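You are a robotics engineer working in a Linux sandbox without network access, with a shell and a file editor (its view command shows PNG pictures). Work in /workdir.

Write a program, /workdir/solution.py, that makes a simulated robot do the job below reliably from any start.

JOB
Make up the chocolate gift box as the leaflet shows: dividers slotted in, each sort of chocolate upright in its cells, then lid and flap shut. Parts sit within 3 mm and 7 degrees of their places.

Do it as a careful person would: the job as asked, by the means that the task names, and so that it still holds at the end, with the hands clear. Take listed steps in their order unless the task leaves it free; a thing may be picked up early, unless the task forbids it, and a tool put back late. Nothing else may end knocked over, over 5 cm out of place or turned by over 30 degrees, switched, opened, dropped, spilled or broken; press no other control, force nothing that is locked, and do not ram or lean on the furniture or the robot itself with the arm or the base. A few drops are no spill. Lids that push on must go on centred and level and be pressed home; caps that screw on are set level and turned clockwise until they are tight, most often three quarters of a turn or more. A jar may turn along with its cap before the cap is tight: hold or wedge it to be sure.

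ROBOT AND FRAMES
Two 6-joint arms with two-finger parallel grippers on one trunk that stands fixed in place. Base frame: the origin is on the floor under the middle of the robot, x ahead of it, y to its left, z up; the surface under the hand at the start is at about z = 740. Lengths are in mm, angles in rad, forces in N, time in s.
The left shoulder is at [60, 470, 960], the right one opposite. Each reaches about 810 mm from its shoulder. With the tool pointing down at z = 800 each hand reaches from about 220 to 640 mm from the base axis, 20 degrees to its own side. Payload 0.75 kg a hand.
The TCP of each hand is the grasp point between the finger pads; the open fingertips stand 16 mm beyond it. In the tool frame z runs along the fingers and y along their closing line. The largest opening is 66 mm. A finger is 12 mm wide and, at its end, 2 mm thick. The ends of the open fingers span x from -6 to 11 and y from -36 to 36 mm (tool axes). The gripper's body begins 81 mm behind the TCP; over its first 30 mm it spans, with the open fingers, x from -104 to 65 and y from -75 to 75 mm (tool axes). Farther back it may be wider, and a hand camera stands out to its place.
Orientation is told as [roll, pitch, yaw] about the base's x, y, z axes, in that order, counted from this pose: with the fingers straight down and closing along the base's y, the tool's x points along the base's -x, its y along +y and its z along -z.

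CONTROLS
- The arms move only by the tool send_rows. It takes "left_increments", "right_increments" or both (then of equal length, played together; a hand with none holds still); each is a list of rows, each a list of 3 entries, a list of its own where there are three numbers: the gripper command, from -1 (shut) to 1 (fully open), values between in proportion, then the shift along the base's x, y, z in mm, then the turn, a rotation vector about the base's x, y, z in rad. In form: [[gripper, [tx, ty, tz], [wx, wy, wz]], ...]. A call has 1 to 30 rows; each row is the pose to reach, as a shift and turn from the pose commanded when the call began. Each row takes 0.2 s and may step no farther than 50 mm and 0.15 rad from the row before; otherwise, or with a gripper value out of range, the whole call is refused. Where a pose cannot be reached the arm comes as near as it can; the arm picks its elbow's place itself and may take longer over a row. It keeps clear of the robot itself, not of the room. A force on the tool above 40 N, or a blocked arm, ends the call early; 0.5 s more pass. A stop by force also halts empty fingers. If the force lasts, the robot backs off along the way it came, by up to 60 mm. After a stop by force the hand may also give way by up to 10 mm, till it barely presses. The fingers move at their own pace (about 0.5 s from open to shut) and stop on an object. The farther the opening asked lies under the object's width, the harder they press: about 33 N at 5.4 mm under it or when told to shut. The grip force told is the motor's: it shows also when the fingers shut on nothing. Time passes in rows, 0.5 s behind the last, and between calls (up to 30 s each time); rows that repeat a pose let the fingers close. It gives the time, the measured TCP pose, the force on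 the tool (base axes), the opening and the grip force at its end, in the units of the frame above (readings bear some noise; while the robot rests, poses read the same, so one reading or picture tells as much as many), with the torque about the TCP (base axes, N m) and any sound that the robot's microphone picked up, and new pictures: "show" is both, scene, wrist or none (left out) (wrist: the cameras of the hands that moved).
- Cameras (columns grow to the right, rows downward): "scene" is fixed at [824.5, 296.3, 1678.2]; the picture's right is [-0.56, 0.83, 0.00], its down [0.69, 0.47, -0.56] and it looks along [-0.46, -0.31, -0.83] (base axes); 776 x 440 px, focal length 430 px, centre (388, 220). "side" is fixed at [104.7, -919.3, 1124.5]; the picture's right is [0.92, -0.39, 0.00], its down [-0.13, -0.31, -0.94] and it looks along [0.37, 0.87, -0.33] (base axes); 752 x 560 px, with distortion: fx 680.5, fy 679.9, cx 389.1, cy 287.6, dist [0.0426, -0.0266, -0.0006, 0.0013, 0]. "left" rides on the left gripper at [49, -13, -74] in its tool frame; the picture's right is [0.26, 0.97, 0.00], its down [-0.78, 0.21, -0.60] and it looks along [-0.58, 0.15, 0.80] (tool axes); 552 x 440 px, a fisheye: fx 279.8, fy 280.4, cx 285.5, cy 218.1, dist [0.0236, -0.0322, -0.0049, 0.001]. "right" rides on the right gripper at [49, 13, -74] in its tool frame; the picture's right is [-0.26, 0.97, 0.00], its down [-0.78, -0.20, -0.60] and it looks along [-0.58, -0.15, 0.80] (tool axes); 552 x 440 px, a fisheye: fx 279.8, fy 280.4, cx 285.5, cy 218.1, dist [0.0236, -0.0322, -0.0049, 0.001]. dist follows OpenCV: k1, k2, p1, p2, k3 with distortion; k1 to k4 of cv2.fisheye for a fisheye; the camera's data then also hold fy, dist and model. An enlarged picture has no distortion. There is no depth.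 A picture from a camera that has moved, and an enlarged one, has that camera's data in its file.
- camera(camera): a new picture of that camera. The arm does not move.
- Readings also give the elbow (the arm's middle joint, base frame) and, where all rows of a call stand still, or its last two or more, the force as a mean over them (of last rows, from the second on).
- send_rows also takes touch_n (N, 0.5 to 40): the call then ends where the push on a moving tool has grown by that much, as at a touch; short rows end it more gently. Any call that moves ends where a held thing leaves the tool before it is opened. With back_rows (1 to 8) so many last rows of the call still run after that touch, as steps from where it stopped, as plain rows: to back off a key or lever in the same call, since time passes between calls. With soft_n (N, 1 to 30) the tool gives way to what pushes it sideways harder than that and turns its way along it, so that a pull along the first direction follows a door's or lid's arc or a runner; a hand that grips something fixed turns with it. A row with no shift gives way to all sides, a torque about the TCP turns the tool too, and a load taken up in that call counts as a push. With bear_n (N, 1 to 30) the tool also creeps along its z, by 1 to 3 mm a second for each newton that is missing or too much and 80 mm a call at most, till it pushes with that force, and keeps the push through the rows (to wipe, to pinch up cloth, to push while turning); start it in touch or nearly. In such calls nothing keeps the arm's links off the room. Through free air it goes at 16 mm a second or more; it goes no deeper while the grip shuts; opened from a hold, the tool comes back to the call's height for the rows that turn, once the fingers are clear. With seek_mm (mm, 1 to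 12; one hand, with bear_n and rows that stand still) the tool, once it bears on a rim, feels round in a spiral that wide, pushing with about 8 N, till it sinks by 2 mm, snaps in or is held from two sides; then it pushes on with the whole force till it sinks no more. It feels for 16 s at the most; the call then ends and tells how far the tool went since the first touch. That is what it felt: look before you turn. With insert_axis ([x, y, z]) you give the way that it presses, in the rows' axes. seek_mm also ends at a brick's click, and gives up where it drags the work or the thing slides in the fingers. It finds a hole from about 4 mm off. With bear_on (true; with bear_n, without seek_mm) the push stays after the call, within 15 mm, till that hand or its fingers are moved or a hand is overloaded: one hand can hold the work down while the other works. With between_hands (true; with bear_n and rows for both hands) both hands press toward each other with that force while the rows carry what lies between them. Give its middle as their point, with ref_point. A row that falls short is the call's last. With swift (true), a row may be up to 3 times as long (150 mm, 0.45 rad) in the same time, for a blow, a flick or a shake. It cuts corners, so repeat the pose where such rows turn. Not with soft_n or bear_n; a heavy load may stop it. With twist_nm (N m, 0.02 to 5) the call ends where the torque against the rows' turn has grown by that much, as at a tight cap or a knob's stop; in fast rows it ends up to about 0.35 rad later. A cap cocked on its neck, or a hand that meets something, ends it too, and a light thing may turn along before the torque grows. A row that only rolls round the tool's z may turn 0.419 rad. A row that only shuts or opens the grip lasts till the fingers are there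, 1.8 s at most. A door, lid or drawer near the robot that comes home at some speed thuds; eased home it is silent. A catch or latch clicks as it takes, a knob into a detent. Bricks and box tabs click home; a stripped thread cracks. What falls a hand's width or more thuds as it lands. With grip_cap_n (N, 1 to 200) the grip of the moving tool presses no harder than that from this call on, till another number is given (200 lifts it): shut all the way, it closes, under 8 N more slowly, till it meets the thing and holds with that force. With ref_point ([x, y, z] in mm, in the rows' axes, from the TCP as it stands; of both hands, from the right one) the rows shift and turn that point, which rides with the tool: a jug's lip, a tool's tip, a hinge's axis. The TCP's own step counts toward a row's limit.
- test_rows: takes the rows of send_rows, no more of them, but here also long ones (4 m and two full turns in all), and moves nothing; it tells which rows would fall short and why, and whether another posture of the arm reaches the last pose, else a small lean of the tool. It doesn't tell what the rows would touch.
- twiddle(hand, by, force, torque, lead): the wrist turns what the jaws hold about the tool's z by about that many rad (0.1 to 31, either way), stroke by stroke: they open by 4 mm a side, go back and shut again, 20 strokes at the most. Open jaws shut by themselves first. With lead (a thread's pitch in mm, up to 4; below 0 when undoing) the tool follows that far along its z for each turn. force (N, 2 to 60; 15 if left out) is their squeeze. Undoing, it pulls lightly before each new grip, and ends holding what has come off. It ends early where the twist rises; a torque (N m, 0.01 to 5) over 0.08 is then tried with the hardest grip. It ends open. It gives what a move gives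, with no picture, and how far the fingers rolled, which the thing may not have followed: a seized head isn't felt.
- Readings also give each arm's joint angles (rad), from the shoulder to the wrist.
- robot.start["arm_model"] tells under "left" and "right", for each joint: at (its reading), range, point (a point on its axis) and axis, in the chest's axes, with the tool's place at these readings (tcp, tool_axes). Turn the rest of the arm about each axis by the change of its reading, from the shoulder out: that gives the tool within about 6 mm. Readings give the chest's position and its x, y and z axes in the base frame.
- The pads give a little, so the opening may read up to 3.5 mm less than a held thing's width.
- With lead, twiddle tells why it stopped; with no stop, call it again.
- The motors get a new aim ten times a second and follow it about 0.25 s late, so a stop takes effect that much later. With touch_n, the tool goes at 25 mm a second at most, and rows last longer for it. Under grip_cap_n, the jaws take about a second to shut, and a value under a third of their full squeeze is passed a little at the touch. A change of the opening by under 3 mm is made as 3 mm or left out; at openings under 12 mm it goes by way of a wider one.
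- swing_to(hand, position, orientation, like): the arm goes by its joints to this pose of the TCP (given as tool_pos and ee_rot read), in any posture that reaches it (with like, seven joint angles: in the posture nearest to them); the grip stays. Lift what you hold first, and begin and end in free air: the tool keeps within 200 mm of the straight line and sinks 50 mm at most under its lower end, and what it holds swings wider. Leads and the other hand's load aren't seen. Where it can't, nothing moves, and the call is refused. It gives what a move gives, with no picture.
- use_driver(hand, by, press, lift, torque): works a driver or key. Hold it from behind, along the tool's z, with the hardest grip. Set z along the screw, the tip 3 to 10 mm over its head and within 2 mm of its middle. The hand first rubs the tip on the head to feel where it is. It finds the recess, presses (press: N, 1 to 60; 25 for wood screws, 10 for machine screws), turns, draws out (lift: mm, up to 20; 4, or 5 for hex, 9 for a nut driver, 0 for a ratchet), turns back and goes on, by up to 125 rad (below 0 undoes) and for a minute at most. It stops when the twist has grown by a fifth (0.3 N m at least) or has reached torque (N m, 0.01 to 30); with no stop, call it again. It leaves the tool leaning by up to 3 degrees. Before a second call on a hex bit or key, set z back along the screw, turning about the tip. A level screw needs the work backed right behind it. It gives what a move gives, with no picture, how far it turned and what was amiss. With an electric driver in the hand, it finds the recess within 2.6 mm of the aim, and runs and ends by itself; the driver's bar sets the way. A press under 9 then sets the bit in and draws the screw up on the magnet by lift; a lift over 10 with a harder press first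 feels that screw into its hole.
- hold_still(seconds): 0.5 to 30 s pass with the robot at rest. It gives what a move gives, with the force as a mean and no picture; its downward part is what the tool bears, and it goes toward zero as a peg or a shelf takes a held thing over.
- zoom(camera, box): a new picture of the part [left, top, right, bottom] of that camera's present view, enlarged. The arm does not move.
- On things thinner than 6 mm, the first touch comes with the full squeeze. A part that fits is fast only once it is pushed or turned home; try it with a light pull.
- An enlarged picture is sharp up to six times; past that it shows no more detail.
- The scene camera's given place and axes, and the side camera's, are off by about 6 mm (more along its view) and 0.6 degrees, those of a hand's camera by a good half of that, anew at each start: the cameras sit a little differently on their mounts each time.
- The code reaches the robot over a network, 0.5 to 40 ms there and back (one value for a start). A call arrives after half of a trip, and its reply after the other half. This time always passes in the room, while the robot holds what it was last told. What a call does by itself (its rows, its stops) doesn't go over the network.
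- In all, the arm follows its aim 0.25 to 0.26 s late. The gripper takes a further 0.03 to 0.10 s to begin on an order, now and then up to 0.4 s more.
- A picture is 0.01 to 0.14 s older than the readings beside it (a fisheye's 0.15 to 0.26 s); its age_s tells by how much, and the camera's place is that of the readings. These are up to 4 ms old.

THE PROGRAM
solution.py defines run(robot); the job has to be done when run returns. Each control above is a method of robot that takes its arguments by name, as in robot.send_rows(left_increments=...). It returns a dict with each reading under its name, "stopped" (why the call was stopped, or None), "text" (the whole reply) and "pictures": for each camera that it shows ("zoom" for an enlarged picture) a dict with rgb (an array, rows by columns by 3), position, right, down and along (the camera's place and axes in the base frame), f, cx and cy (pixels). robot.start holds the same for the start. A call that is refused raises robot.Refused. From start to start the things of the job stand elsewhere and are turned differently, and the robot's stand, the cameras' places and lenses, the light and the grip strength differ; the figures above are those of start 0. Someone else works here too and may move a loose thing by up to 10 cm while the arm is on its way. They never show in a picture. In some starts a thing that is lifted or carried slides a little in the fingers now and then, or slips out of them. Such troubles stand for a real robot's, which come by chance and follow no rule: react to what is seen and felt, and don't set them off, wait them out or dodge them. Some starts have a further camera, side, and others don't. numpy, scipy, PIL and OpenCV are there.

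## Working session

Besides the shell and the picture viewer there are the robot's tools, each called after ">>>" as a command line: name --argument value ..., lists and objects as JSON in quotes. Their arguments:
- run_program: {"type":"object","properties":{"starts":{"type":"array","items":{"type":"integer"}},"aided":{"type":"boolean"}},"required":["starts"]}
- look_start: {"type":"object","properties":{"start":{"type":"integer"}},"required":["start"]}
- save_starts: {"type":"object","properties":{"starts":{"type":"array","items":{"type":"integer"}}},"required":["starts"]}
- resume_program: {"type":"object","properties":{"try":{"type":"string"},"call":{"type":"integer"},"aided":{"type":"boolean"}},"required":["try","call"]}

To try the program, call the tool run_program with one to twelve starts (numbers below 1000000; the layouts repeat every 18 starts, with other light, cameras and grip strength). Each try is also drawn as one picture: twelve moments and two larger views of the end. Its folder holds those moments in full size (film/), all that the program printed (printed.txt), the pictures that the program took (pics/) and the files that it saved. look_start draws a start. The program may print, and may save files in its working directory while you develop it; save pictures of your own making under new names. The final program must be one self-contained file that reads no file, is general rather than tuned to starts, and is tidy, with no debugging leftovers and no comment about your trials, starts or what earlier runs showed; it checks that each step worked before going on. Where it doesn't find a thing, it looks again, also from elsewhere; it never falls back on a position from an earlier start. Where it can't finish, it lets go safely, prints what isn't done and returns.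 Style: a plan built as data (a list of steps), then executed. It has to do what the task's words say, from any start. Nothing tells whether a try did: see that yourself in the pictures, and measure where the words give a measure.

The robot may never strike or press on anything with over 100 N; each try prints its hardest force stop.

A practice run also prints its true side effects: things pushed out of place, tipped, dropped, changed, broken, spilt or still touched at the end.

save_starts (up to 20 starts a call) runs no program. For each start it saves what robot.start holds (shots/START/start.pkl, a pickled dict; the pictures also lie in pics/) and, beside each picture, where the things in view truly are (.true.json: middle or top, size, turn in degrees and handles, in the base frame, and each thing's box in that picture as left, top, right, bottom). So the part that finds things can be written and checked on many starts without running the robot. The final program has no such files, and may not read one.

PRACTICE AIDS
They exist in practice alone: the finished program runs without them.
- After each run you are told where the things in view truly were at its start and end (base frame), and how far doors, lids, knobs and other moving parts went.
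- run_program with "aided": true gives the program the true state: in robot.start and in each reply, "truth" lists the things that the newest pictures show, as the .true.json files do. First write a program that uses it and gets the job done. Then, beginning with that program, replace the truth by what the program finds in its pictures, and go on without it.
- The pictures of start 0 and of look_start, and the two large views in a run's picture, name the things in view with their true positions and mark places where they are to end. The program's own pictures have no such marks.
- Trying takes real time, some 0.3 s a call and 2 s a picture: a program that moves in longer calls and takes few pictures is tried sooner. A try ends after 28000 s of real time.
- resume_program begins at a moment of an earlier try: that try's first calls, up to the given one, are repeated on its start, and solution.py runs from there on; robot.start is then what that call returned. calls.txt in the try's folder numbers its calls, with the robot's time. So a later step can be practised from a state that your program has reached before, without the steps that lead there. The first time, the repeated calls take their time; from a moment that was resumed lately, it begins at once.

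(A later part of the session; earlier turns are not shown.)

```bash
cd /workdir && cat src/e_choc.py src/c_view.py
```

```text
# ------------------------------------------------------------------ chocolates

HEIGHT = {"foil": 27.0, "star": 25.0, "nut": 24.0}
RADIUS, CUP_TOP = 13.5, 10.7
CIRCLE = np.stack([np.cos(np.arange(24) * np.pi / 12), np.sin(np.arange(24) * np.pi / 12)], 1)


def lathed(*profile):
    return np.array([[*(radius * way), z] for radius, z in profile for way in CIRCLE])


# Each sort as convex pieces from the bottom up: (colour, corners).
CUP = ("cocoa", lathed((13.25, 0), (14.8, CUP_TOP)))
SHOULDERS = {"foil": (11.05, 25.15), "star": (11.95, 24.65), "nut": (RADIUS, 21.65)}     # the rims of the top faces
PIECES = {"foil": [CUP, ("red", lathed((RADIUS, CUP_TOP), (RADIUS, 19.9), SHOULDERS["foil"], (1, 26.9)))],
          "star": [CUP, ("cream", lathed((RADIUS, CUP_TOP), (RADIUS, 22.6), SHOULDERS["star"])),
                   ("star", lathed((4.5, 25.5)))],
          "nut": [CUP, ("cocoa", lathed((RADIUS, CUP_TOP), SHOULDERS["nut"], (3, 23.5))),
                  ("orange", lathed((3.9, 23.8), (2.9, 26), (1, 27)))]}
SOLES = {"foil": lathed((13, 0)), "star": lathed((10.5, 0)), "nut": lathed((10.5, 0))}
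FACES = {"foil": [("red", lathed((3, 26.5), (8, 25.7)))],           # the colours of each sort's top
         "star": [("cream", lathed((10, 24.7))), ("star", lathed((1, 25.3), (2.5, 25.3)))],
         "nut": [("cocoa", lathed((8, 22.6))), ("orange", lathed((1, 26.8), (2, 26.4)))]}
POSTURES = ([np.eye(3), about(0, np.pi)]
            + [about(2, yaw) @ about(1, np.pi / 2) for yaw in np.radians(np.arange(0, 360, 22.5))])


@dataclass(eq=False)
class Chocolate:
    """The pose has its origin under the cup and z toward the top."""
    sort: str
    pose: np.ndarray

    @property
    def middle(self):
        return carry(self.pose, [0, 0, HEIGHT[self.sort] / 2])

    @property
    def axis(self):
        return self.pose[:3, 2]

    def hull(self, margin=0.5):
        """Corners round it, in its own frame."""
        return lathed((RADIUS + margin, -margin), (RADIUS + margin, HEIGHT[self.sort] + margin))


def resting(sort, posture, place):
    """The pose of a chocolate that rests in this posture with its middle over a point of its support."""
    half = HEIGHT[sort] / 2
    return frame(posture, place + UP * (half * abs(posture[2, 2]) + RADIUS * norm(posture[:2, 2])) - half * posture[:, 2])


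def layers(sort, pose):
    """A chocolate's pieces from the back to the front, for a pose in the camera's frame."""
    height = inv(pose)[2, 3]
    cup, body, *garnish = PIECES[sort]
    if height > CUP_TOP + 8:
        return [cup, body] + garnish * int(height > 45 or sort == "nut")
    return garnish * (sort == "nut") + [body, cup] + [(sort + " sole", SOLES[sort])] * int(height < -8)


def colour_evidence(view):
    """For each colour of a chocolate, how much each pixel speaks for it rather than for the background."""
    red, dark = ramp(view.ruddy, 0.85, 1.15), ramp(view.light, 0.62, 0.48)
    thin = cv2.morphologyEx(view.light, cv2.MORPH_BLACKHAT, np.ones((9, 9)))      # blur thins the colour of dark lines
    cocoa = ramp(view.ruddy + 0.1 * dark + 0.5 * thin, 0.32, 0.46) * (1 - red)
    bright = ramp(view.light, 0.42, 0.55) * (1 - cocoa) * (1 - red)
    cream = bright * ramp(view.yellow + 0.4 * ramp(view.light, 0.85, 1.05) ** 2, 0.13, 0.25) * ramp(view.yellow, 0.8, 0.55)
    orange = (ramp(view.light + 0.14 * ramp(view.yellow, 0.8, 1.3), 0.38, 0.48)     # in shadow it is dim but still yellow
              * ramp(view.yellow, 0.45, 0.62) * ramp(view.ruddy, 0.55, 0.42))
    maps = {"cocoa": 1.8 * cocoa + 0.8 * red - 0.8 - 1.5 * orange, "red": 2.2 * red + 0.8 * cocoa - 1 - 1.5 * orange,
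            "cream": 0.9 * cream - 0.3 - 0.6 * np.maximum(cocoa, red), "orange": 5 * orange - 1,
            "star": 3 * np.maximum(cocoa, red) - 0.5,
            "foil sole": 1.5 * np.maximum(cocoa, red) - 0.6, "star sole": np.maximum(cream, 1.3 * cocoa) - 0.4,
            "around": -np.maximum(cocoa, red)}
    maps["nut sole"] = maps["cocoa"]
    return {colour: (image * (view.hidden == 0)).astype(np.float32) for colour, image in maps.items()}


def painted(view, sort, pose, size, to_patch):
    """Masks of the colours that a chocolate shows in a patch of the picture."""
    labels, pieces = np.zeros((size, size), np.uint8), layers(sort, pose)
    for number, (_, corners) in enumerate(pieces, 1):
        pixels = 16 * to_patch(view.pixel(carry(pose, corners)))
        cv2.fillConvexPoly(labels, cv2.convexHull(pixels.astype(np.int32)), number, shift=4)
    inside = (labels > 0).astype(np.float32)
    around = cv2.dilate(inside, np.ones((9, 9))) - cv2.dilate(inside, np.ones((3, 3)))
    return [("around", around)] + [(colour, inside * (labels == number)) for number, (colour, _) in enumerate(pieces, 1)]


def match_chocolate(view, evidence, guesses, within):
    """Slides each guess over the picture; returns (score, chocolate) pairs, the best first. A fair score is 0.5."""
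    seen = carry(inv(view.pose), guesses[0].middle)
    way = unit(seen)
    across = unit(np.cross([0, 1, 0], way))
    axes = np.stack([across, np.cross(way, across)])
    pixel = view.pixel(seen)
    stretch = (view.pixel(seen + axes) - pixel)                     # pixels for each mm across the view
    steps = np.arange(-24 - within, 24.5 + within)
    grid = pixel + np.stack(np.meshgrid(steps, steps), -1) @ stretch
    patches = {colour: sample(image, grid) * view.clear(grid) for colour, image in evidence.items()}
    to_patch = lambda pixels: (pixels - pixel) @ inv(stretch) + 24
    matches = []
    for guess in guesses:
        masks = painted(view, guess.sort, inv(view.pose) @ guess.pose, 49, to_patch)
        scores = sum(cv2.matchTemplate(patches[colour], mask, cv2.TM_CCORR) for colour, mask in masks) / 600
        shift = (np.array(np.unravel_index(scores.argmax(), scores.shape))[::-1] - within) @ axes @ view.pose[:3, :3].T
        sight = guess.middle + shift - view.pose[:3, 3]
        level = shift - sight * shift[2] / min(sight[2], -0.3 * norm(sight))
        matches.append((scores.max(), Chocolate(guess.sort, shifted(guess.pose, level))))
    return sorted(matches, key=lambda match: -match[0])


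def face_score(view, evidence, chocolate):
    """Above zero where a picture shows the colours of this chocolate's top."""
    return min(sample(evidence[colour], view.spot(carry(chocolate.pose, points))).mean()
               for colour, points in FACES[chocolate.sort])


def inside_by(hull, pixels):
    return np.array([cv2.pointPolygonTest(hull, tuple(pixel), True) for pixel in pixels])


def chocolate_edges(view, sort, pose, reach, above=-1.0):
    """The outlines of a chocolate's pieces, where a picture shows them; from far off they are told by their colours."""
    spacing = max(1.5, 0.8 * view.focal / pose[2, 3])
    fine = reach <= 1.3 * spacing + 2
    pieces = [piece for piece in layers(sort, pose) if piece[0] in view.outlines]
    hulls = [cv2.convexHull(view.pixel(carry(pose, corners)).astype(np.float32)) for _, corners in pieces]
    found = []
    for k, (colour, corners) in enumerate(pieces):
        points, pixels, normals = outline(view, pose, corners, spacing)
        over = [inside_by(hull, pixels) > -1 for hull in hulls]
        shown = view.clear(pixels) & ~np.any(over[k + 1:], 0) & (points[:, 2] > above)
        kinds = [(view.outlines[colour], shown)]
        if colour == "cocoa" and k:
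            inner = shown & np.any(over[:k], 0)
            kinds = [(view.outlines[colour], shown & ~inner)] + [(view.colour, inner)] * (sort != "nut")
        found += [find_edges(view, view.colour if fine else image, points[where], pixels[where], normals[where], reach, 0.06)
                  for image, where in kinds]
    expected = sum(edges.expected for edges in found)
    if fine and inv(pose)[2, 3] > 50:
        points, pixels, normals = outline(view, pose, lathed(SHOULDERS[sort]), spacing)
        inner = view.clear(pixels) & (inside_by(hulls[1], pixels) > reach + 1)
        found.append(find_edges(view, view.colour, points[inner], pixels[inner], normals[inner], reach, 0.035))
        expected += len(found[-1].points)
    return Edges(view, *(np.vstack([getattr(edges, name) for edges in found])
                         for name in ("points", "pixels", "normals")), expected)


def fit_chocolate(view, guess, spread, axes=np.eye(3), above=-1.0, reach=2.5):
    """Fits a chocolate's outlines above a height. Spread: how far it may be off along and about the axes."""
    def moved(x):
        return frame(turn(axes @ x[3:]), guess.middle + axes @ x[:3]) @ shifted(guess.pose, -guess.middle)

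    scale = view.focal / norm(guess.middle - view.pose[:3, 3])
    x, _, found = fit(lambda x: [inv(view.pose) @ moved(x)],
                      lambda poses, reach: [chocolate_edges(view, guess.sort, poses[0], reach, above)],
                      spread, narrowing(max(reach * scale, 4)))
    return Chocolate(guess.sort, moved(x)), share_agreeing(found, [inv(view.pose) @ moved(x)])


def wrong_end(view, each):
    """Whether a foiled chocolate shows the camera its other end: the top is plain red, the sole striped or brown."""
    facing = each.axis @ unit(view.pose[:3, 3] - each.middle)
    ring = about(2, np.arange(192) * np.pi / 96) @ [8.0, 0.0, 26.0 * (facing > 0)]
    pixels = view.spot(carry(each.pose, ring))
    pixels = pixels[view.clear(pixels)]
    if each.sort != "foil" or abs(facing) < 0.5 or len(pixels) < 100:
        return False
    ruddy = sample(view.ruddy, pixels)
    plain_red = np.median(ruddy) - 2 * np.median(abs(ruddy - np.roll(ruddy, 4))) > 1.4
    return plain_red != (facing > 0)


def deeply_coloured(view, each):
    """Whether a chocolate's outline holds true cocoa or red, or a star's face; a cell in shadow is merely brownish."""
    inside = np.zeros(view.hidden.shape, np.uint8)
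    cv2.fillConvexPoly(inside, cv2.convexHull(view.spot(carry(each.pose, each.hull())).astype(np.int32)), 1)
    ruddy = view.ruddy[(inside > 0) & (view.hidden == 0)]
    return len(ruddy) > 0.4 * inside.sum() and (
        np.mean(ruddy > 0.48) > (0.12 if each.sort == "star" else 0.45)
        or each.sort == "star" and face_score(view, colour_evidence(view), each) > 0.1)


def rest_guesses(places):
    return [Chocolate(sort, resting(sort, posture, place)) for place in places for sort in HEIGHT for posture in POSTURES]


def rank_chocolates(view, guesses, within, height, tilt=0.06, in_cell=False):
    """The chocolates that a close picture may show near these guesses: (merit, chocolate), the best first.

    The guesses may be off by so much across the view, in height and in tilt.
    """
    def judged(guess, reach):
        spread = [5, 5, height, tilt, tilt, 0.3 if abs(guess.axis[2]) < 0.7 else 0.01]
        cup_in_the_dark = in_cell and guess.axis[2] > 0.7
        each, share = fit_chocolate(view, guess, spread, above=(CUP_TOP + 1) * cup_in_the_dark - 0.5, reach=reach)
        score = match_chocolate(view, evidence, [each], 1)[0][0] - 0.45 * wrong_end(view, each)
        return (score + 2.5 * share) * (share > 0.45), each

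    evidence, rivals = colour_evidence(view), []
    matches = match_chocolate(view, evidence, guesses, within)
    for score, each in matches:
        if score > max(0.15, matches[0][0] - 0.45) and len(rivals) < 7 and not any(
                each.sort == rival.sort and each.axis @ rival.axis > 0.6 for rival in rivals):
            rivals.append(each)
    fits = [judged(each, 2.5) for each in rivals]
    if fits:                            # a highlight can lead a fit astray, so all start once more from the best
        middle = max(fits, key=lambda each: each[0])[1].middle
        fits += [judged(Chocolate(each.sort, shifted(each.pose, middle - each.middle)), 1.0) for each in rivals]
    return sorted(fits, key=lambda each: -each[0])


def likeliest(rivals):
    """The best of (merit, chocolate) pairs, or None if none is good enough."""
    merit, each = max(rivals, key=lambda rival: rival[0], default=(0, None))
    return each if merit > 1.9 else None


def chocolate_marks(view, evidence):
    """Points of the table near which a picture shows chocolate colours."""
    x, y = np.meshgrid(np.arange(180, 740, 3.0), np.arange(-600, 600, 3.0))
    points = np.stack([x, y, np.full_like(x, TABLE + 20)], -1)
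    pixels, depth = view.spot(points), carry(inv(view.pose), points)[..., 2]
    brown = sample(np.maximum(evidence["cocoa"], evidence["red"]), pixels) > 0
    seen = view.clear(pixels) & (depth > 50) & (view.focal > 0.45 * depth) & (x > 200)
    strength = cv2.GaussianBlur(np.float32(brown & seen), (0, 0), 2.3)
    return points[(strength > 0.05) & (strength >= ndimage.maximum_filter(strength, 7))]


# ------------------------------------------------------------------ pictures and edge fitting

FINE_REACH = 3.5


class View:
    """An enlarged picture, with the best estimate of the camera's pose."""

    def __init__(self, picture, pose, tint, hidden=0.0):
        self.rgb = cv2.GaussianBlur(picture["rgb"].astype(np.float32), (0, 0), 0.7)
        self.focal, self.centre = picture["f"], np.array([picture["cx"], picture["cy"]])
        self.size = np.array(self.rgb.shape[1::-1])
        self.picture, self.pose, self.tint = picture, pose, tint
        self.hidden = np.full(self.rgb.shape[:2], hidden, np.float32)
        red, green, blue = np.moveaxis(self.rgb, -1, 0)
        self.tone = (blue - red) / (blue + red + 12)            # blue high, gold low
        self.gilt = (blue - 0.7 * green) / 100                  # the same, but true to edges beside dark parts
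        self.colour = self.rgb / 128
        self.light = np.sqrt(self.rgb.mean(-1) / 255)
        logs = np.log(self.rgb + 4)
        self.chroma = logs[..., ::2] - logs[..., 1:2] - np.float32(tint)    # red and blue over green; table: zero
        self.yellow = -self.chroma[..., 1]
        self.ruddy = self.chroma[..., 0] - 0.15 * self.yellow

    @cached_property
    def outlines(self):
        """For each colour of a chocolate, an image that rises or changes at its outline."""
        return {"cocoa": ramp(self.ruddy, 0.6, 0.15), "red": ramp(self.ruddy, 1.3, 0.5),
                "cream": np.dstack([self.light, self.chroma]), "orange": 2 * ramp(self.light, 0.8, 0.3)}

    def pixel(self, seen):
        """Pixels of points given in the camera's frame."""
        return seen[..., :2] / np.maximum(seen[..., 2:], 3.0) * self.focal + self.centre

    def spot(self, points):
        return self.pixel(carry(inv(self.pose), points))

    def ray(self, pixels):
        return np.concatenate([(pixels - self.centre) / self.focal, np.ones_like(pixels[..., :1])], -1)

    def ground(self, pixels, height):
        """Where the pixels' rays meet a level plane."""
        rays = self.ray(np.asarray(pixels, float)) @ self.pose[:3, :3].T
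        return self.pose[:3, 3] + rays * (height - self.pose[2, 3]) / np.minimum(rays[..., 2:], -1e-3)

    def plan(self, height):
        """Where each pixel's ray meets a level plane."""
        return self.ground(np.stack(np.meshgrid(*map(np.arange, self.size)), -1), height)

    def clear(self, pixels):
        inside = ((pixels > 3) & (pixels < self.size - 4)).all(-1)
        return inside & (sample(self.hidden, pixels) < 0.1)

    def hide(self, seen):
        """Marks the outline of these points, in the camera's frame, as covered."""
        if (seen[:, 2] > 3).any():
            outline = np.clip(self.pixel(seen), -2e4, 2e4).astype(np.int32)
            cv2.fillConvexPoly(self.hidden, cv2.convexHull(outline), 1.0)

    def without(self, shapes):
        """The same picture with more things, given by their corners, marked as covered."""
        view = copy(self)
        view.hidden = self.hidden.copy()
        for corners in shapes:
            view.hide(carry(inv(self.pose), corners))
        return view


class Album:
    """Many views. To save memory only their pictures are kept, and each view is made anew when it is used."""

    def __init__(self):
        self.pages = []

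    def add(self, view):
        self.pages.append((view.picture, view.pose, view.tint, view.hidden > 0))

    def __iter__(self):
        return (View(*page) for page in self.pages)


def ramp(values, low, high):
    return np.clip((values - low) / (high - low), 0, 1)


def sample(image, pixels):
    if pixels.size == 0:
        return np.zeros(pixels.shape[:-1] + image.shape[2:], np.float32)
    grid = pixels.reshape(len(pixels), -1, 2).astype(np.float32)
    values = cv2.remap(image, grid, None, cv2.INTER_LINEAR, borderMode=cv2.BORDER_REPLICATE)
    return values.reshape(pixels.shape[:-1] + image.shape[2:])


def steepest(profiles, offsets, reach):
    """Where each profile rises most (or changes most, if in colour), favouring the middle, and by how much."""
    rise, offsets = profiles[:, 4:] - profiles[:, :-4], offsets[2:-2]
    if rise.ndim == 3:
        rise = np.tanh(3 * norm(rise, axis=2)) / 3
    best = (rise * np.exp(-0.5 * (offsets / reach) ** 2))[:, 1:-1].argmax(1) + 1
    rows = np.arange(len(best))
    before, peak, after = rise[rows, best - 1], rise[rows, best], rise[rows, best + 1]
    fine = np.clip(0.5 * (before - after) / np.minimum(before - 2 * peak + after, -1e-6), -1, 1)
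    return offsets[best] + 0.5 * fine, peak


@dataclass
class Edges:
    """Points on a model's edges, with the places where a picture shows them."""
    view: View
    points: np.ndarray
    pixels: np.ndarray
    normals: np.ndarray
    expected: int

    def misses(self, pose):
        """In pixels, or in units of 0.6 mm where those are larger."""
        seen = carry(pose, self.points)
        grain = np.maximum(0.6 * self.view.focal / seen[:, 2].clip(15), 1)
        return ((self.view.pixel(seen) - self.pixels) * self.normals).sum(1) / grain

    def agreeing(self, pose):
        return int((abs(self.misses(pose)) < 1.2).sum())


def outline(view, pose, corners, spacing=3.0):
    """Points on the outline of a convex shape, their pixels and the outward normals there."""
    pixels = view.pixel(carry(pose, corners))
    hull = cv2.convexHull(pixels.astype(np.float32), returnPoints=False)[:, 0]
    ahead = np.roll(hull, -1)
    sides = pixels[ahead] - pixels[hull]
    run = np.r_[0, np.cumsum(norm(sides, axis=1))]
    side, share = np.divmod(np.interp(np.arange(0.5, run[-1], spacing), run, np.arange(len(run))), 1)
    side = side.astype(int)
    points = corners[hull[side]] + (corners[ahead[side]] - corners[hull[side]]) * share[:, None]
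    return points, view.pixel(carry(pose, points)), unit(sides[side, ::-1] * [1, -1])


def find_edges(view, image, points, pixels, normals, reach, least):
    """Looks along each normal for the place where the image rises."""
    offsets = np.arange(-reach - 2, reach + 2.01, 0.5)
    profiles = sample(image, pixels[:, None] + normals[:, None] * offsets[:, None])
    offset, rise = steepest(profiles, offsets, reach)
    found = rise > least
    return Edges(view, points[found], (pixels + normals * offset[:, None])[found], normals[found], len(points))


def fit(place, find, spread, reaches):
    """Fits parameters so that models lie on their edges.

    place(x) gives the models' poses in their cameras, and find(poses, reach) their edges; spread is
    how far each parameter may be off. Returns the parameters, their uncertainty and the edges.
    """
    spread = np.asarray(spread, float)
    x = np.zeros(len(spread))
    for reach in reaches:
        found = find(place(x * spread), reach)
        scale = max(0.5, reach / 8)

        def misses(x):
            return np.concatenate([edges.misses(pose) for edges, pose in zip(found, place(x * spread))]) / scale

        gaps = misses(x)
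        slopes = np.stack([(misses(x + 1e-3 * way) - gaps) / 1e-3 for way in np.eye(len(x))], 1)
        step = np.zeros(len(x))
        for stage in (3, 2, 1, 1, 1, 1):
            weights = 0.3 / (1 + ((gaps + slopes @ step) / stage) ** 2)
            certainty = slopes.T @ (slopes * weights[:, None]) + np.eye(len(x))
            step = -np.linalg.solve(certainty, slopes.T @ (gaps * weights) + x)
        x += step
    return x * spread, np.sqrt(np.diag(inv(certainty))) * spread, found


def narrowing(reach):
    """Search reaches in pixels, from wide to fine."""
    reaches = [FINE_REACH, 3.0]
    while reaches[0] < reach:
        reaches.insert(0, min(reaches[0] * 1.7, reach))
    return reaches[:1] + reaches
```

```bash
cd /workdir && cat src/l_pack.py
```

```text
# ------------------------------------------------------------------ packing chocolates
# A chocolate is gripped across its axis. Its lean is the angle, about the closing line, from the
# fingers' line to its axis: zero when gripped from straight above its top. One that lies or stands
# on its head is gripped with the hand leaning one way and set down with it leaning the other way.

BEARING = 13.5              # where along the tool the pads bear on a chocolate
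LEANS = np.radians(np.arange(-180, 180, 7.5))
SPINS = np.radians(np.arange(0, 360, 15))
SPUN = frame(about(2, SPINS))
DROPS = (2, 3.5, 5, 6.5, 8)  # how far over a cell's floor the fingers may let go, for want of room to open in it
OFF_CENTRE = 2.1            # how far from its cell's middle a chocolate may be seen to stand
STEP_COST = 7.0             # what one more grip is worth, against cramped poses


def chocolate_hold(lean, shallower=0.0):
    """The pose in the tool of a chocolate that is gripped with this lean."""
    rotation = about(1, np.pi - np.asarray(lean))
    height = np.interp(np.abs(lean), [0.4, 1.0, 2.0], [19.0, 17.0, 12.5])
    return frame(rotation, (BEARING + shallower) * UP - height[..., None] * rotation[..., 2])


def lean_of(hold):
    return np.arctan2(hold[0, 2], -hold[2, 2])


def askew(hold):
    return abs(hold[1, 2]) > 0.25


def free_cell(bench, chocolate):
    """A cell for this sort that holds no other chocolate, or None. One that was filled before comes last."""
    others = [carry(inv(bench.box), each.middle) for each in bench.chocolates if each is not chocolate]
    return min((cell for cell, (sort, place) in enumerate(CELLS) if sort == chocolate.sort and cell not in bench.packed
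                and all(abs(other - place)[:2].max() > 25 for other in others)), key=bench.filled.count, default=None)


def free_spots(work, hand, chocolate=None):
    """A few roomy places on the table or the tray where this hand can set a chocolate down and grip it anew.

    Where its cell is too far off for this hand, they are places that the other one reaches too.
    """
    bench = work.bench
    cell = chocolate and free_cell(bench, chocolate)
    too_far = cell is not None and norm((carry(bench.box, CELLS[cell][1]) - hand.shoulder)[:2]) > 670
    supports = [(x, y, bench.supports([x, y, TABLE], 28)) for x, y in product(range(280, 521, 20), range(-420, 421, 20))]
    spots = np.array([[x, y, tops[0]] for x, y, tops in supports
                      if tops == [TABLE] or tops == [BOARD_TOP] and y < bench.box[1, 3]])
    standing = [(pose, block, is_round) for pose, block, is_round in bench.obstacles([chocolate]) if block[1, 2] > 0]
    room = np.min([distances(standing, spots + height * UP, 90.0) - spread for height, spread in ((15, 0), (70, 0), (130, 20))]
                  + [30 + distances(bench.obstacles([chocolate]), spots + 14 * UP, 90.0) + 60 * (spots[:, 2] > TABLE)], 0)
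    stretch = [(norm(spots[:, :2] - each.shoulder[:2], axis=1) - 400) / 70 for each in (work.hands if too_far else [hand])]
    cost = np.square(stretch).max(0) + ((spots[:, 0] - 400) / 80) ** 2 + 0.004 * (90 - room) ** 2
    chosen, left_behind = [], [chocolate.pose[:3, 3]] if chocolate else []
    for spot in spots[np.argsort(cost)]:
        if len(chosen) < 3 and all(norm(spot - other) > 55 for other in chosen + left_behind):
            chosen.append(spot)
    return chosen


def ways_down(work, hand, chocolate, hold, spots):
    """The cheapest way to set down a chocolate that is held so: (cost, its pose there, its cell or None)."""
    lean, cell = lean_of(hold), free_cell(work.bench, chocolate)
    balls, ways = gripper_balls(30), [(np.inf, None, None)]

    def consider(cost, poses, cell=None):
        cost = cost + (work.rate_grips(hand, poses @ inv(hold), 34, chocolate, least=2, ample=10) if cell is None else
                       work.rate(hand, poses @ inv(hold), balls, [chocolate, "hand"], least=0.6, ample=3))
        ways.append((cost.min(), poses[cost.argmin()], cell))

    foot = np.r_[chocolate.middle[:2], carry(chocolate.pose, chocolate.hull(0))[:, 2].min()]
    for spot in spots:                  # whatever the grip, it can be set down as it stood or lay
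        consider(4 * STEP_COST, flat(*spot) @ SPUN @ shifted(chocolate.pose, -foot))
    if askew(hold):
        return min(ways, key=lambda way: way[0])
    if abs(lean) < 0.55 and cell is not None:
        seen_end_on = 2.5 * np.exp(-((lean - 0.48) / 0.2) ** 2)
        drops = np.repeat(DROPS, len(SPINS))
        poses = shifted(np.tile(work.bench.box @ flat(*CELLS[cell][1]) @ SPUN, (len(DROPS), 1, 1)), np.outer(drops, UP))
        consider(4 * lean ** 2 + seen_end_on + 0.3 * drops, poses, cell)
    for spot in spots:
        for tilt, steps in ((0, 1), (np.pi / 2, 2)):
            for short in (0, 0.2, 0.35):
                pitch = abs(lean) - tilt - short
                if abs(pitch) < 0.95 and (short == 0 or pitch > 0.45):
                    rotation = about(1, -np.sign(lean) * (tilt + short)) @ turn_onto(
                        about(1, lean - np.pi) @ hold[:3, 2], UP) @ about(1, lean - np.pi) @ hold[:3, :3]
                    lowest = (chocolate.hull(0) @ rotation.T)[:, 2].min()
                    poses = flat(*spot) @ SPUN @ frame(rotation, -10 * rotation[:, 2] * [1, 1, 0] - lowest * UP)
                    cost = STEP_COST * steps + 15 * short ** 2 + 2 * pitch ** 2
                    if tilt:
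                        cost = cost + next_grip_cost(work, hand, chocolate, spot, poses[:, :3, 2], balls)
                    consider(cost, poses)
    return min(ways, key=lambda way: way[0])


def lying_turn(axis):
    """The rotation of a lying chocolate whose y axis is level."""
    return about(2, np.arctan2(axis[..., 1], axis[..., 0])) @ about(1, np.pi / 2)


def next_grip_cost(work, hand, chocolate, spot, axes, balls):
    """For each direction in which a chocolate could lie on a spot, the cost of the grip that rights it."""
    turns = lying_turn(axes)
    poses = frame(turns, spot + RADIUS * UP - 12 * turns[..., 2])
    return np.min([work.rate(hand, poses @ flat(0, 0, 0, spin) @ inv(chocolate_hold(lean)), balls, [chocolate, "hand"], ample=6)
                   for spin in (0, np.pi) for lean in (-0.85, 0.85)], 0)


def turning_cost(hand, tools, loyalty):
    """What it costs to turn the hand to these poses. A wide turn asks for a new look, and costs the loyalty."""
    angles = np.arccos(np.clip(((tools[:, :3, :3] * hand.pose[:3, :3]).sum((1, 2)) - 1) / 2, -1, 1))
    return 0.3 * angles + loyalty * (angles > 0.28)


def plan_grip(work, chocolate, hands, loyalty=0):
    """The cheapest grip on a chocolate, its way down counted in: (cost, hand, tool pose, hold, opening)."""
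    pose = chocolate.pose
    if abs(chocolate.axis[2]) < 0.7:
        across = unit(np.cross(UP, chocolate.axis))
        pose = frame(np.stack([np.cross(across, chocolate.axis), across, chocolate.axis], 1), pose[:3, 3])
    best = (np.inf,) + (None,) * 4
    for hand in hands:
        spots, onward = free_spots(work, hand, chocolate), {}
        for opening, shallower, least, penalty in ((44, 0, 2.5, 0), (35, 0, 1, 3), (31, 1.5, 0, 8)):
            if best[0] < penalty + STEP_COST * round(np.arccos(np.clip(chocolate.axis[2], -1, 1)) / (np.pi / 2)) + 2:
                break
            holds = chocolate_hold(LEANS, shallower)
            tools = (pose @ SPUN)[None] @ inv(holds)[:, None]
            fair = (tools[..., 2, 2] < -0.52) & (abs(tools[..., 2, 1]) < 0.55)
            cost = np.full(fair.shape, np.inf)
            cost[fair] = (work.rate_grips(hand, tools[fair], opening, chocolate, least, least + 6)
                          + penalty + 8 * tools[fair][:, 2, 1] ** 2 + 3 * (1 + tools[fair][:, 2, 2])
                          + turning_cost(hand, tools[fair], loyalty))
            for k in np.flatnonzero(cost.min(1) < best[0]):
                if k not in onward:
                    onward[k] = ways_down(work, hand, chocolate, holds[k], spots)[0]
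                if cost[k].min() + onward[k] < best[0]:
                    best = cost[k].min() + onward[k], hand, tools[k, cost[k].argmin()], holds[k], opening
    if best[0] < 6 * STEP_COST:
        return best
    return min(best, plan_any_grip(work, chocolate, hands, loyalty), key=lambda plan: plan[0])


def plan_any_grip(work, chocolate, hands, loyalty):
    """A grip from any side, for a chocolate that is too hemmed in or too far off to be gripped across its axis."""
    turns = np.array([tool_turn(yaw, lean) for yaw in np.radians(np.arange(0, 360, 5)) for lean in np.linspace(-0.95, 0.95, 21)])
    along = np.minimum(abs(turns[:, :, 1] @ chocolate.axis), 1)
    widths = 2 * RADIUS * np.sqrt(1 - along ** 2) + HEIGHT[chocolate.sort] * along
    best = (np.inf,) + (None,) * 4
    for hand, opening, short in product(hands, (43, 37, 32), (0, 4, 7)):
        tools = frame(turns, chocolate.middle) @ flat(0, 0, -BEARING - short)
        cost = (work.rate_grips(hand, tools, opening, chocolate, least=0, ample=6)
                + turning_cost(hand, tools, loyalty) + 4 * STEP_COST + 0.4 * widths + 0.1 * short ** 2
                + np.where(opening > widths + 3, 30 / np.maximum(opening - widths, 3), np.inf))
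        if cost.min() < best[0]:
            best = cost.min(), hand, tools[cost.argmin()], inv(tools[cost.argmin()]) @ chocolate.pose, opening
    return best


def see_chocolate(work, hand, chocolate):
    """Looks at a loose chocolate and corrects what is known of it; returns how much higher this arm sees it."""
    bench = work.bench
    view = work.look(hand, chocolate.middle + block_corners(np.outer([-1, 1], [38, 38, 12])))
    view = view.without(bench.covers(bench.box, view.pose[:3, 3], chocolate.middle))
    tops = bench.supports(chocolate.middle, 30)
    found = likeliest(rank_chocolates(view, rest_guesses([np.r_[chocolate.middle[:2], top] for top in tops]), 20, 8))
    wanted = [sort for cell, (sort, _) in enumerate(CELLS) if cell not in bench.packed]
    if found is None or found.axis[2] > 0.7 and found.sort not in wanted:
        bench.phantoms.append(chocolate.middle)
        raise Trouble(f"the {chocolate.sort} chocolate isn't where it was")
    lowest = carry(found.pose, found.hull(0))[:, 2].min()
    rise = min((lowest - top for top in tops), key=abs) * UP
    chocolate.sort, chocolate.pose = found.sort, shifted(found.pose, -rise)
    return rise


def see_held_chocolate(hand, view):
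    """Corrects the chocolate's pose in the hand."""
    if hand.width < 18:
        raise Trouble("the chocolate is not in the hand")
    if askew(hand.hold):
        return
    fits = []
    for swing in (0, 0.35, -0.35, 0.8, -0.8):
        hold = nudge([0, 0, BEARING, 0, swing, 0]) @ shifted(hand.hold, -BEARING * UP)
        fits.append(fit_chocolate(view, Chocolate(hand.held.sort, hand.pose @ hold), [3, 0.7, 2.5, 0.01, 0.07, 0.01],
                                  hand.pose[:3, :3]))
        if fits[-1][1] > 0.8:
            break
    found, share = max(fits, key=lambda each: each[1])
    if share < 0.45:
        raise Trouble("the chocolate isn't in the hand as it should be")
    dbg("   hold", (inv(hand.pose) @ found.pose)[:3, 3] - hand.hold[:3, 3], np.degrees([lean_of(hand.hold), lean_of(inv(hand.pose) @ found.pose)]), round(share, 2), len(fits))
    hand.hold = inv(hand.pose) @ found.pose


def lift_chocolate(work, hand, chocolate, hold, height):
    work.bench.chocolates.remove(chocolate)
    hand.take(chocolate, hold, np.array([[0, 0, 12.5, 16.0]]))
    hand.move(shifted(hand.pose, height * UP), step=8)
    see_held_chocolate(hand, work.look(hand, carry(hand.pose @ hold, chocolate.hull(10))))


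def pick_chocolate(work, chocolate):
    """Picks a chocolate up; returns the hand and how much higher it sees things there."""
    hands = work.hands if chocolate.middle[1] > -150 else [work.right]
    tool = None
    for loyalty in (2, 12, 50, 50, 50):
        if tool is None:
            cost, hand, tool, hold, opening = plan_grip(work, chocolate, hands)
        hand = hand or work.right
        work.park(work.other(hand))
        hand.opening = 52
        work.travel(hand, work.viewpoint(hand, chocolate.middle, 170) if tool is None else work.backed_off(hand, tool, 42))
        rise, hover, planned = see_chocolate(work, hand, chocolate), hand.pose, tool
        cost, _, tool, hold, opening = plan_grip(work, chocolate, [hand], loyalty * (planned is not None))
        dbg("   see", chocolate.sort, chocolate.middle, chocolate.axis, rise[2], round(cost, 1), tool is not None and (hand.name, np.degrees(lean_of(hold)).round(), opening, askew(hold)))
        if planned is not None and tool is not None and norm(turn_of(tool[:3, :3] @ hover[:3, :3].T)) < 0.3:
            break
    else:
        raise Trouble(f"no grip on the {chocolate.sort} chocolate can be found")
    tool = shifted(tool, rise)
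    hand.opening = opening
    hand.settle(work.backed_off(hand, tool, 20), across=2.5, along=4, tries=2)
    hand.settle(tool, along=1)
    hand.grip(0, cap=5, rows=9)
    lift_chocolate(work, hand, chocolate, hold, 28)
    return hand, rise


def set_on_spot(work, hand, pose, rise):
    chocolate, tool = hand.held, shifted(pose @ inv(hand.hold), rise)
    dbg("   spot", hand.name, pose[:3, 3], pose[:3, 2])
    work.travel(hand, shifted(tool, 22 * UP))
    hand.settle(shifted(tool, 0.5 * UP), across=3, along=1.2, angle=0.05, tries=3)
    hand.grip(hand.width + 14, rows=5)
    hand.take(None)
    posture = np.eye(3) if pose[2, 2] > 0.7 else lying_turn(pose[:3, 2])
    place = carry(pose, 10 * UP)
    chocolate.pose = resting(chocolate.sort, posture, np.r_[place[:2], work.bench.supports(place)[0]])
    work.bench.chocolates.insert(0, chocolate)
    hand.move(work.backed_off(hand, hand.pose, 30))


def release_in_cell(work, hand):
    """Opens the fingers a little and lifts them. If they wedge between the dividers, they try higher up."""
    for _ in range(3):
        width = hand.width
        hand.grip(width + 3.6, rows=6)
        if hand.width > width + 2.6:
            break
        hand.grip(width - 2, rows=6)
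        hand.settle(shifted(hand.pose, 3 * UP), along=1)
    hand.take(None)
    hand.move(shifted(hand.pose, 17 * UP), step=6)
    hand.opening = 50
    hand.move(shifted(hand.pose, 29 * UP))


def set_in_cell(work, hand, pose):
    """Sets the held chocolate into a cell, unless it turns out to have moved in the fingers."""
    place, box, planned = inv(work.bench.box) @ pose, work.bench.box, hand.hold

    def goal(lift):
        return box @ shifted(place, lift * UP) @ inv(hand.hold)

    work.travel(hand, goal(38))
    for _ in range(3):
        view = work.look_at_box(hand)
        box = work.see_box(view)
        see_held_chocolate(hand, view)
        if norm(six_of(inv(planned) @ hand.hold) * [1, 1, 1, 10, 10, 0]) > 2.5:
            return
        far = hand.error(goal(38))[0]
        hand.settle(goal(30), across=2, along=3, tries=6)
        if far < 14:
            break
    hand.move(goal(3), step=8)
    hand.settle(goal(0), across=0.7, along=1, tries=10)
    dbg("   cell", six_of(inv(box @ levelled(place, FLOOR)) @ hand.pose @ hand.hold) * [1, 1, 1, 57, 57, 57], hand.width, 'yaw', round(np.degrees(yaw_of(place))))
    release_in_cell(work, hand)


def see_in_cell(work, view, box, cell):
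    """How far from a cell's middle its chocolate stands; None if none of the right sort is seen upright there."""
    sort, place = CELLS[cell]
    wanted = Chocolate(sort, box @ flat(*place))
    view = view.without(work.bench.covers(box, view.pose[:3, 3], wanted.middle))
    evidence = colour_evidence(view)
    guess = match_chocolate(view, evidence, [wanted], 6)[0][1]
    found, share = max((fit_chocolate(view, start, [3, 3, 0.1, 0.002, 0.002, 0.001], box[:3, :3], CUP_TOP + 1, reach)
                        for start, reach in ((guess, 2.5), (guess, 1.0), (wanted, 1.0))), key=lambda each: each[1])
    offset = carry(inv(box), found.pose[:3, 3])[:2] - place[:2]
    dbg("   placed", cell, sort, offset, round(share, 2), round(face_score(view, evidence, found), 2), truth_near(work.left, found.middle))
    if share < 0.55 or face_score(view, evidence, found) < 0.1 or wrong_end(view, found) or abs(offset).max() > 7:
        return None
    score = max(match_chocolate(view, evidence, [found], 1)[0][0], 0.5)
    rivals = [(score + 2.5 * share, found)] + rank_chocolates(view, rest_guesses([wanted.pose[:3, 3]]), 8, 1.5, in_cell=True)
    best = max(rivals, key=lambda rival: rival[0] + 0.35 * min(rival[1].axis[2], 0))[1]
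    return offset if best.axis[2] > 0.7 else None


def note_cell(bench, cell, offset):
    bench.packed.pop(cell, None)
    if offset is not None:
        bench.packed[cell] = Chocolate(CELLS[cell][0], flat(*CELLS[cell][1] + np.r_[offset, 0]))


def check_cell(work, hand, cell):
    """Looks at a cell and notes it as packed; returns the box's pose in that view and the chocolate's offset."""
    view = work.look_at_box(hand)
    sort, place = CELLS[cell]
    wanted = Chocolate(sort, work.bench.box @ flat(*place))
    box = work.see_box(view.without([carry(wanted.pose, wanted.hull(4))]))
    offset = see_in_cell(work, view, box, cell)
    note_cell(work.bench, cell, offset)
    if offset is None:
        raise Trouble(f"the {sort} chocolate doesn't stand in its cell")
    return box, np.r_[offset, 0]


def draw_to_middle(work, cell, offset, hands):
    """Grips a chocolate by its shoulders and draws it to the middle of its cell; returns the hand."""
    bench, options = work.bench, []
    grips = np.array([grip_pose(CELLS[cell][1] + 20 * UP, spin, lean) for spin in SPINS for lean in (0, -0.15, 0.15, -0.3, 0.3)])
    for hand in hands:
        cost = sum(work.rate(hand, bench.box @ poses, gripper_balls(31), [bench.packed[cell], "hand"], least=-1.5, ample=2)
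                   for poses in (shifted(grips, offset), grips))
        options.append((cost.min() + 0.6 * hands.index(hand), hand, grips[cost.argmin()]))
    cost, hand, grip = min(options, key=lambda option: option[0])
    if not np.isfinite(cost):
        raise Trouble("the fingers have no room to centre a chocolate")
    work.park(work.other(hand))
    hand.opening = 31
    work.travel(hand, bench.box @ shifted(grip, offset + 34 * UP))
    box, offset = check_cell(work, hand, cell)
    if norm(offset) > OFF_CENTRE - 0.2:
        hand.settle(box @ shifted(grip, offset + 9 * UP), across=0.8, along=2, tries=6)
        hand.settle(box @ shifted(grip, offset), across=1, along=0.8, tries=5)
        hand.grip(0, cap=5, rows=9)
        if hand.width > 18:
            hand.settle(box @ shifted(grip, 1.5 * UP), across=0.6, along=1.2, tries=8)
        release_in_cell(work, hand)
    return hand


def settle_cell(work, hand, cell):
    """Checks a chocolate in its cell, and centres it where it stands too far out."""
    for attempt in range(5):
        offset = check_cell(work, hand, cell)[1]
        if norm(offset) < OFF_CENTRE + 0.1 * attempt:
            return
        hand = draw_to_middle(work, cell, offset, [hand, work.other(hand)])
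    raise Trouble(f"the {CELLS[cell][0]} chocolate can't be centred")


def pack_chocolate(work, count):
    """Handles chocolates, strays in the box from the top down and then the easiest first, until so many are packed."""
    bench = work.bench
    for _ in range(7):
        if len(bench.packed) >= count:
            return
        if not bench.chocolates:
            raise Trouble("no loose chocolate is in sight")
        chocolate = min(bench.chocolates, key=lambda each: 3 * count_near(bench.misses, each.middle) - round(each.axis[2])
                        + norm(each.middle - bench.box[:3, 3]) / 1000
                        - bench.in_box(each.middle) * (3 + (each.middle[2] - TABLE) / 15))
        bench.misses.append(chocolate.middle)
        hand, rise = (pick_stray if bench.in_box(chocolate.middle) else pick_chocolate)(work, chocolate)
        bench.misses.pop()
        for _ in range(4):
            cost, pose, cell = ways_down(work, hand, chocolate, hand.hold, free_spots(work, hand, chocolate))
            if pose is None:
                raise Trouble("there is no place to set the chocolate down")
            if cell is None:
                set_on_spot(work, hand, pose, rise)
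            else:
                set_in_cell(work, hand, pose)
            if hand.held is None:
                break
        else:
            raise Trouble("the chocolate keeps sliding in the fingers")
        if cell is not None:
            bench.filled.append(cell)
            settle_cell(work, hand, cell)
    raise Trouble("a chocolate doesn't come to stand in its cell")
```

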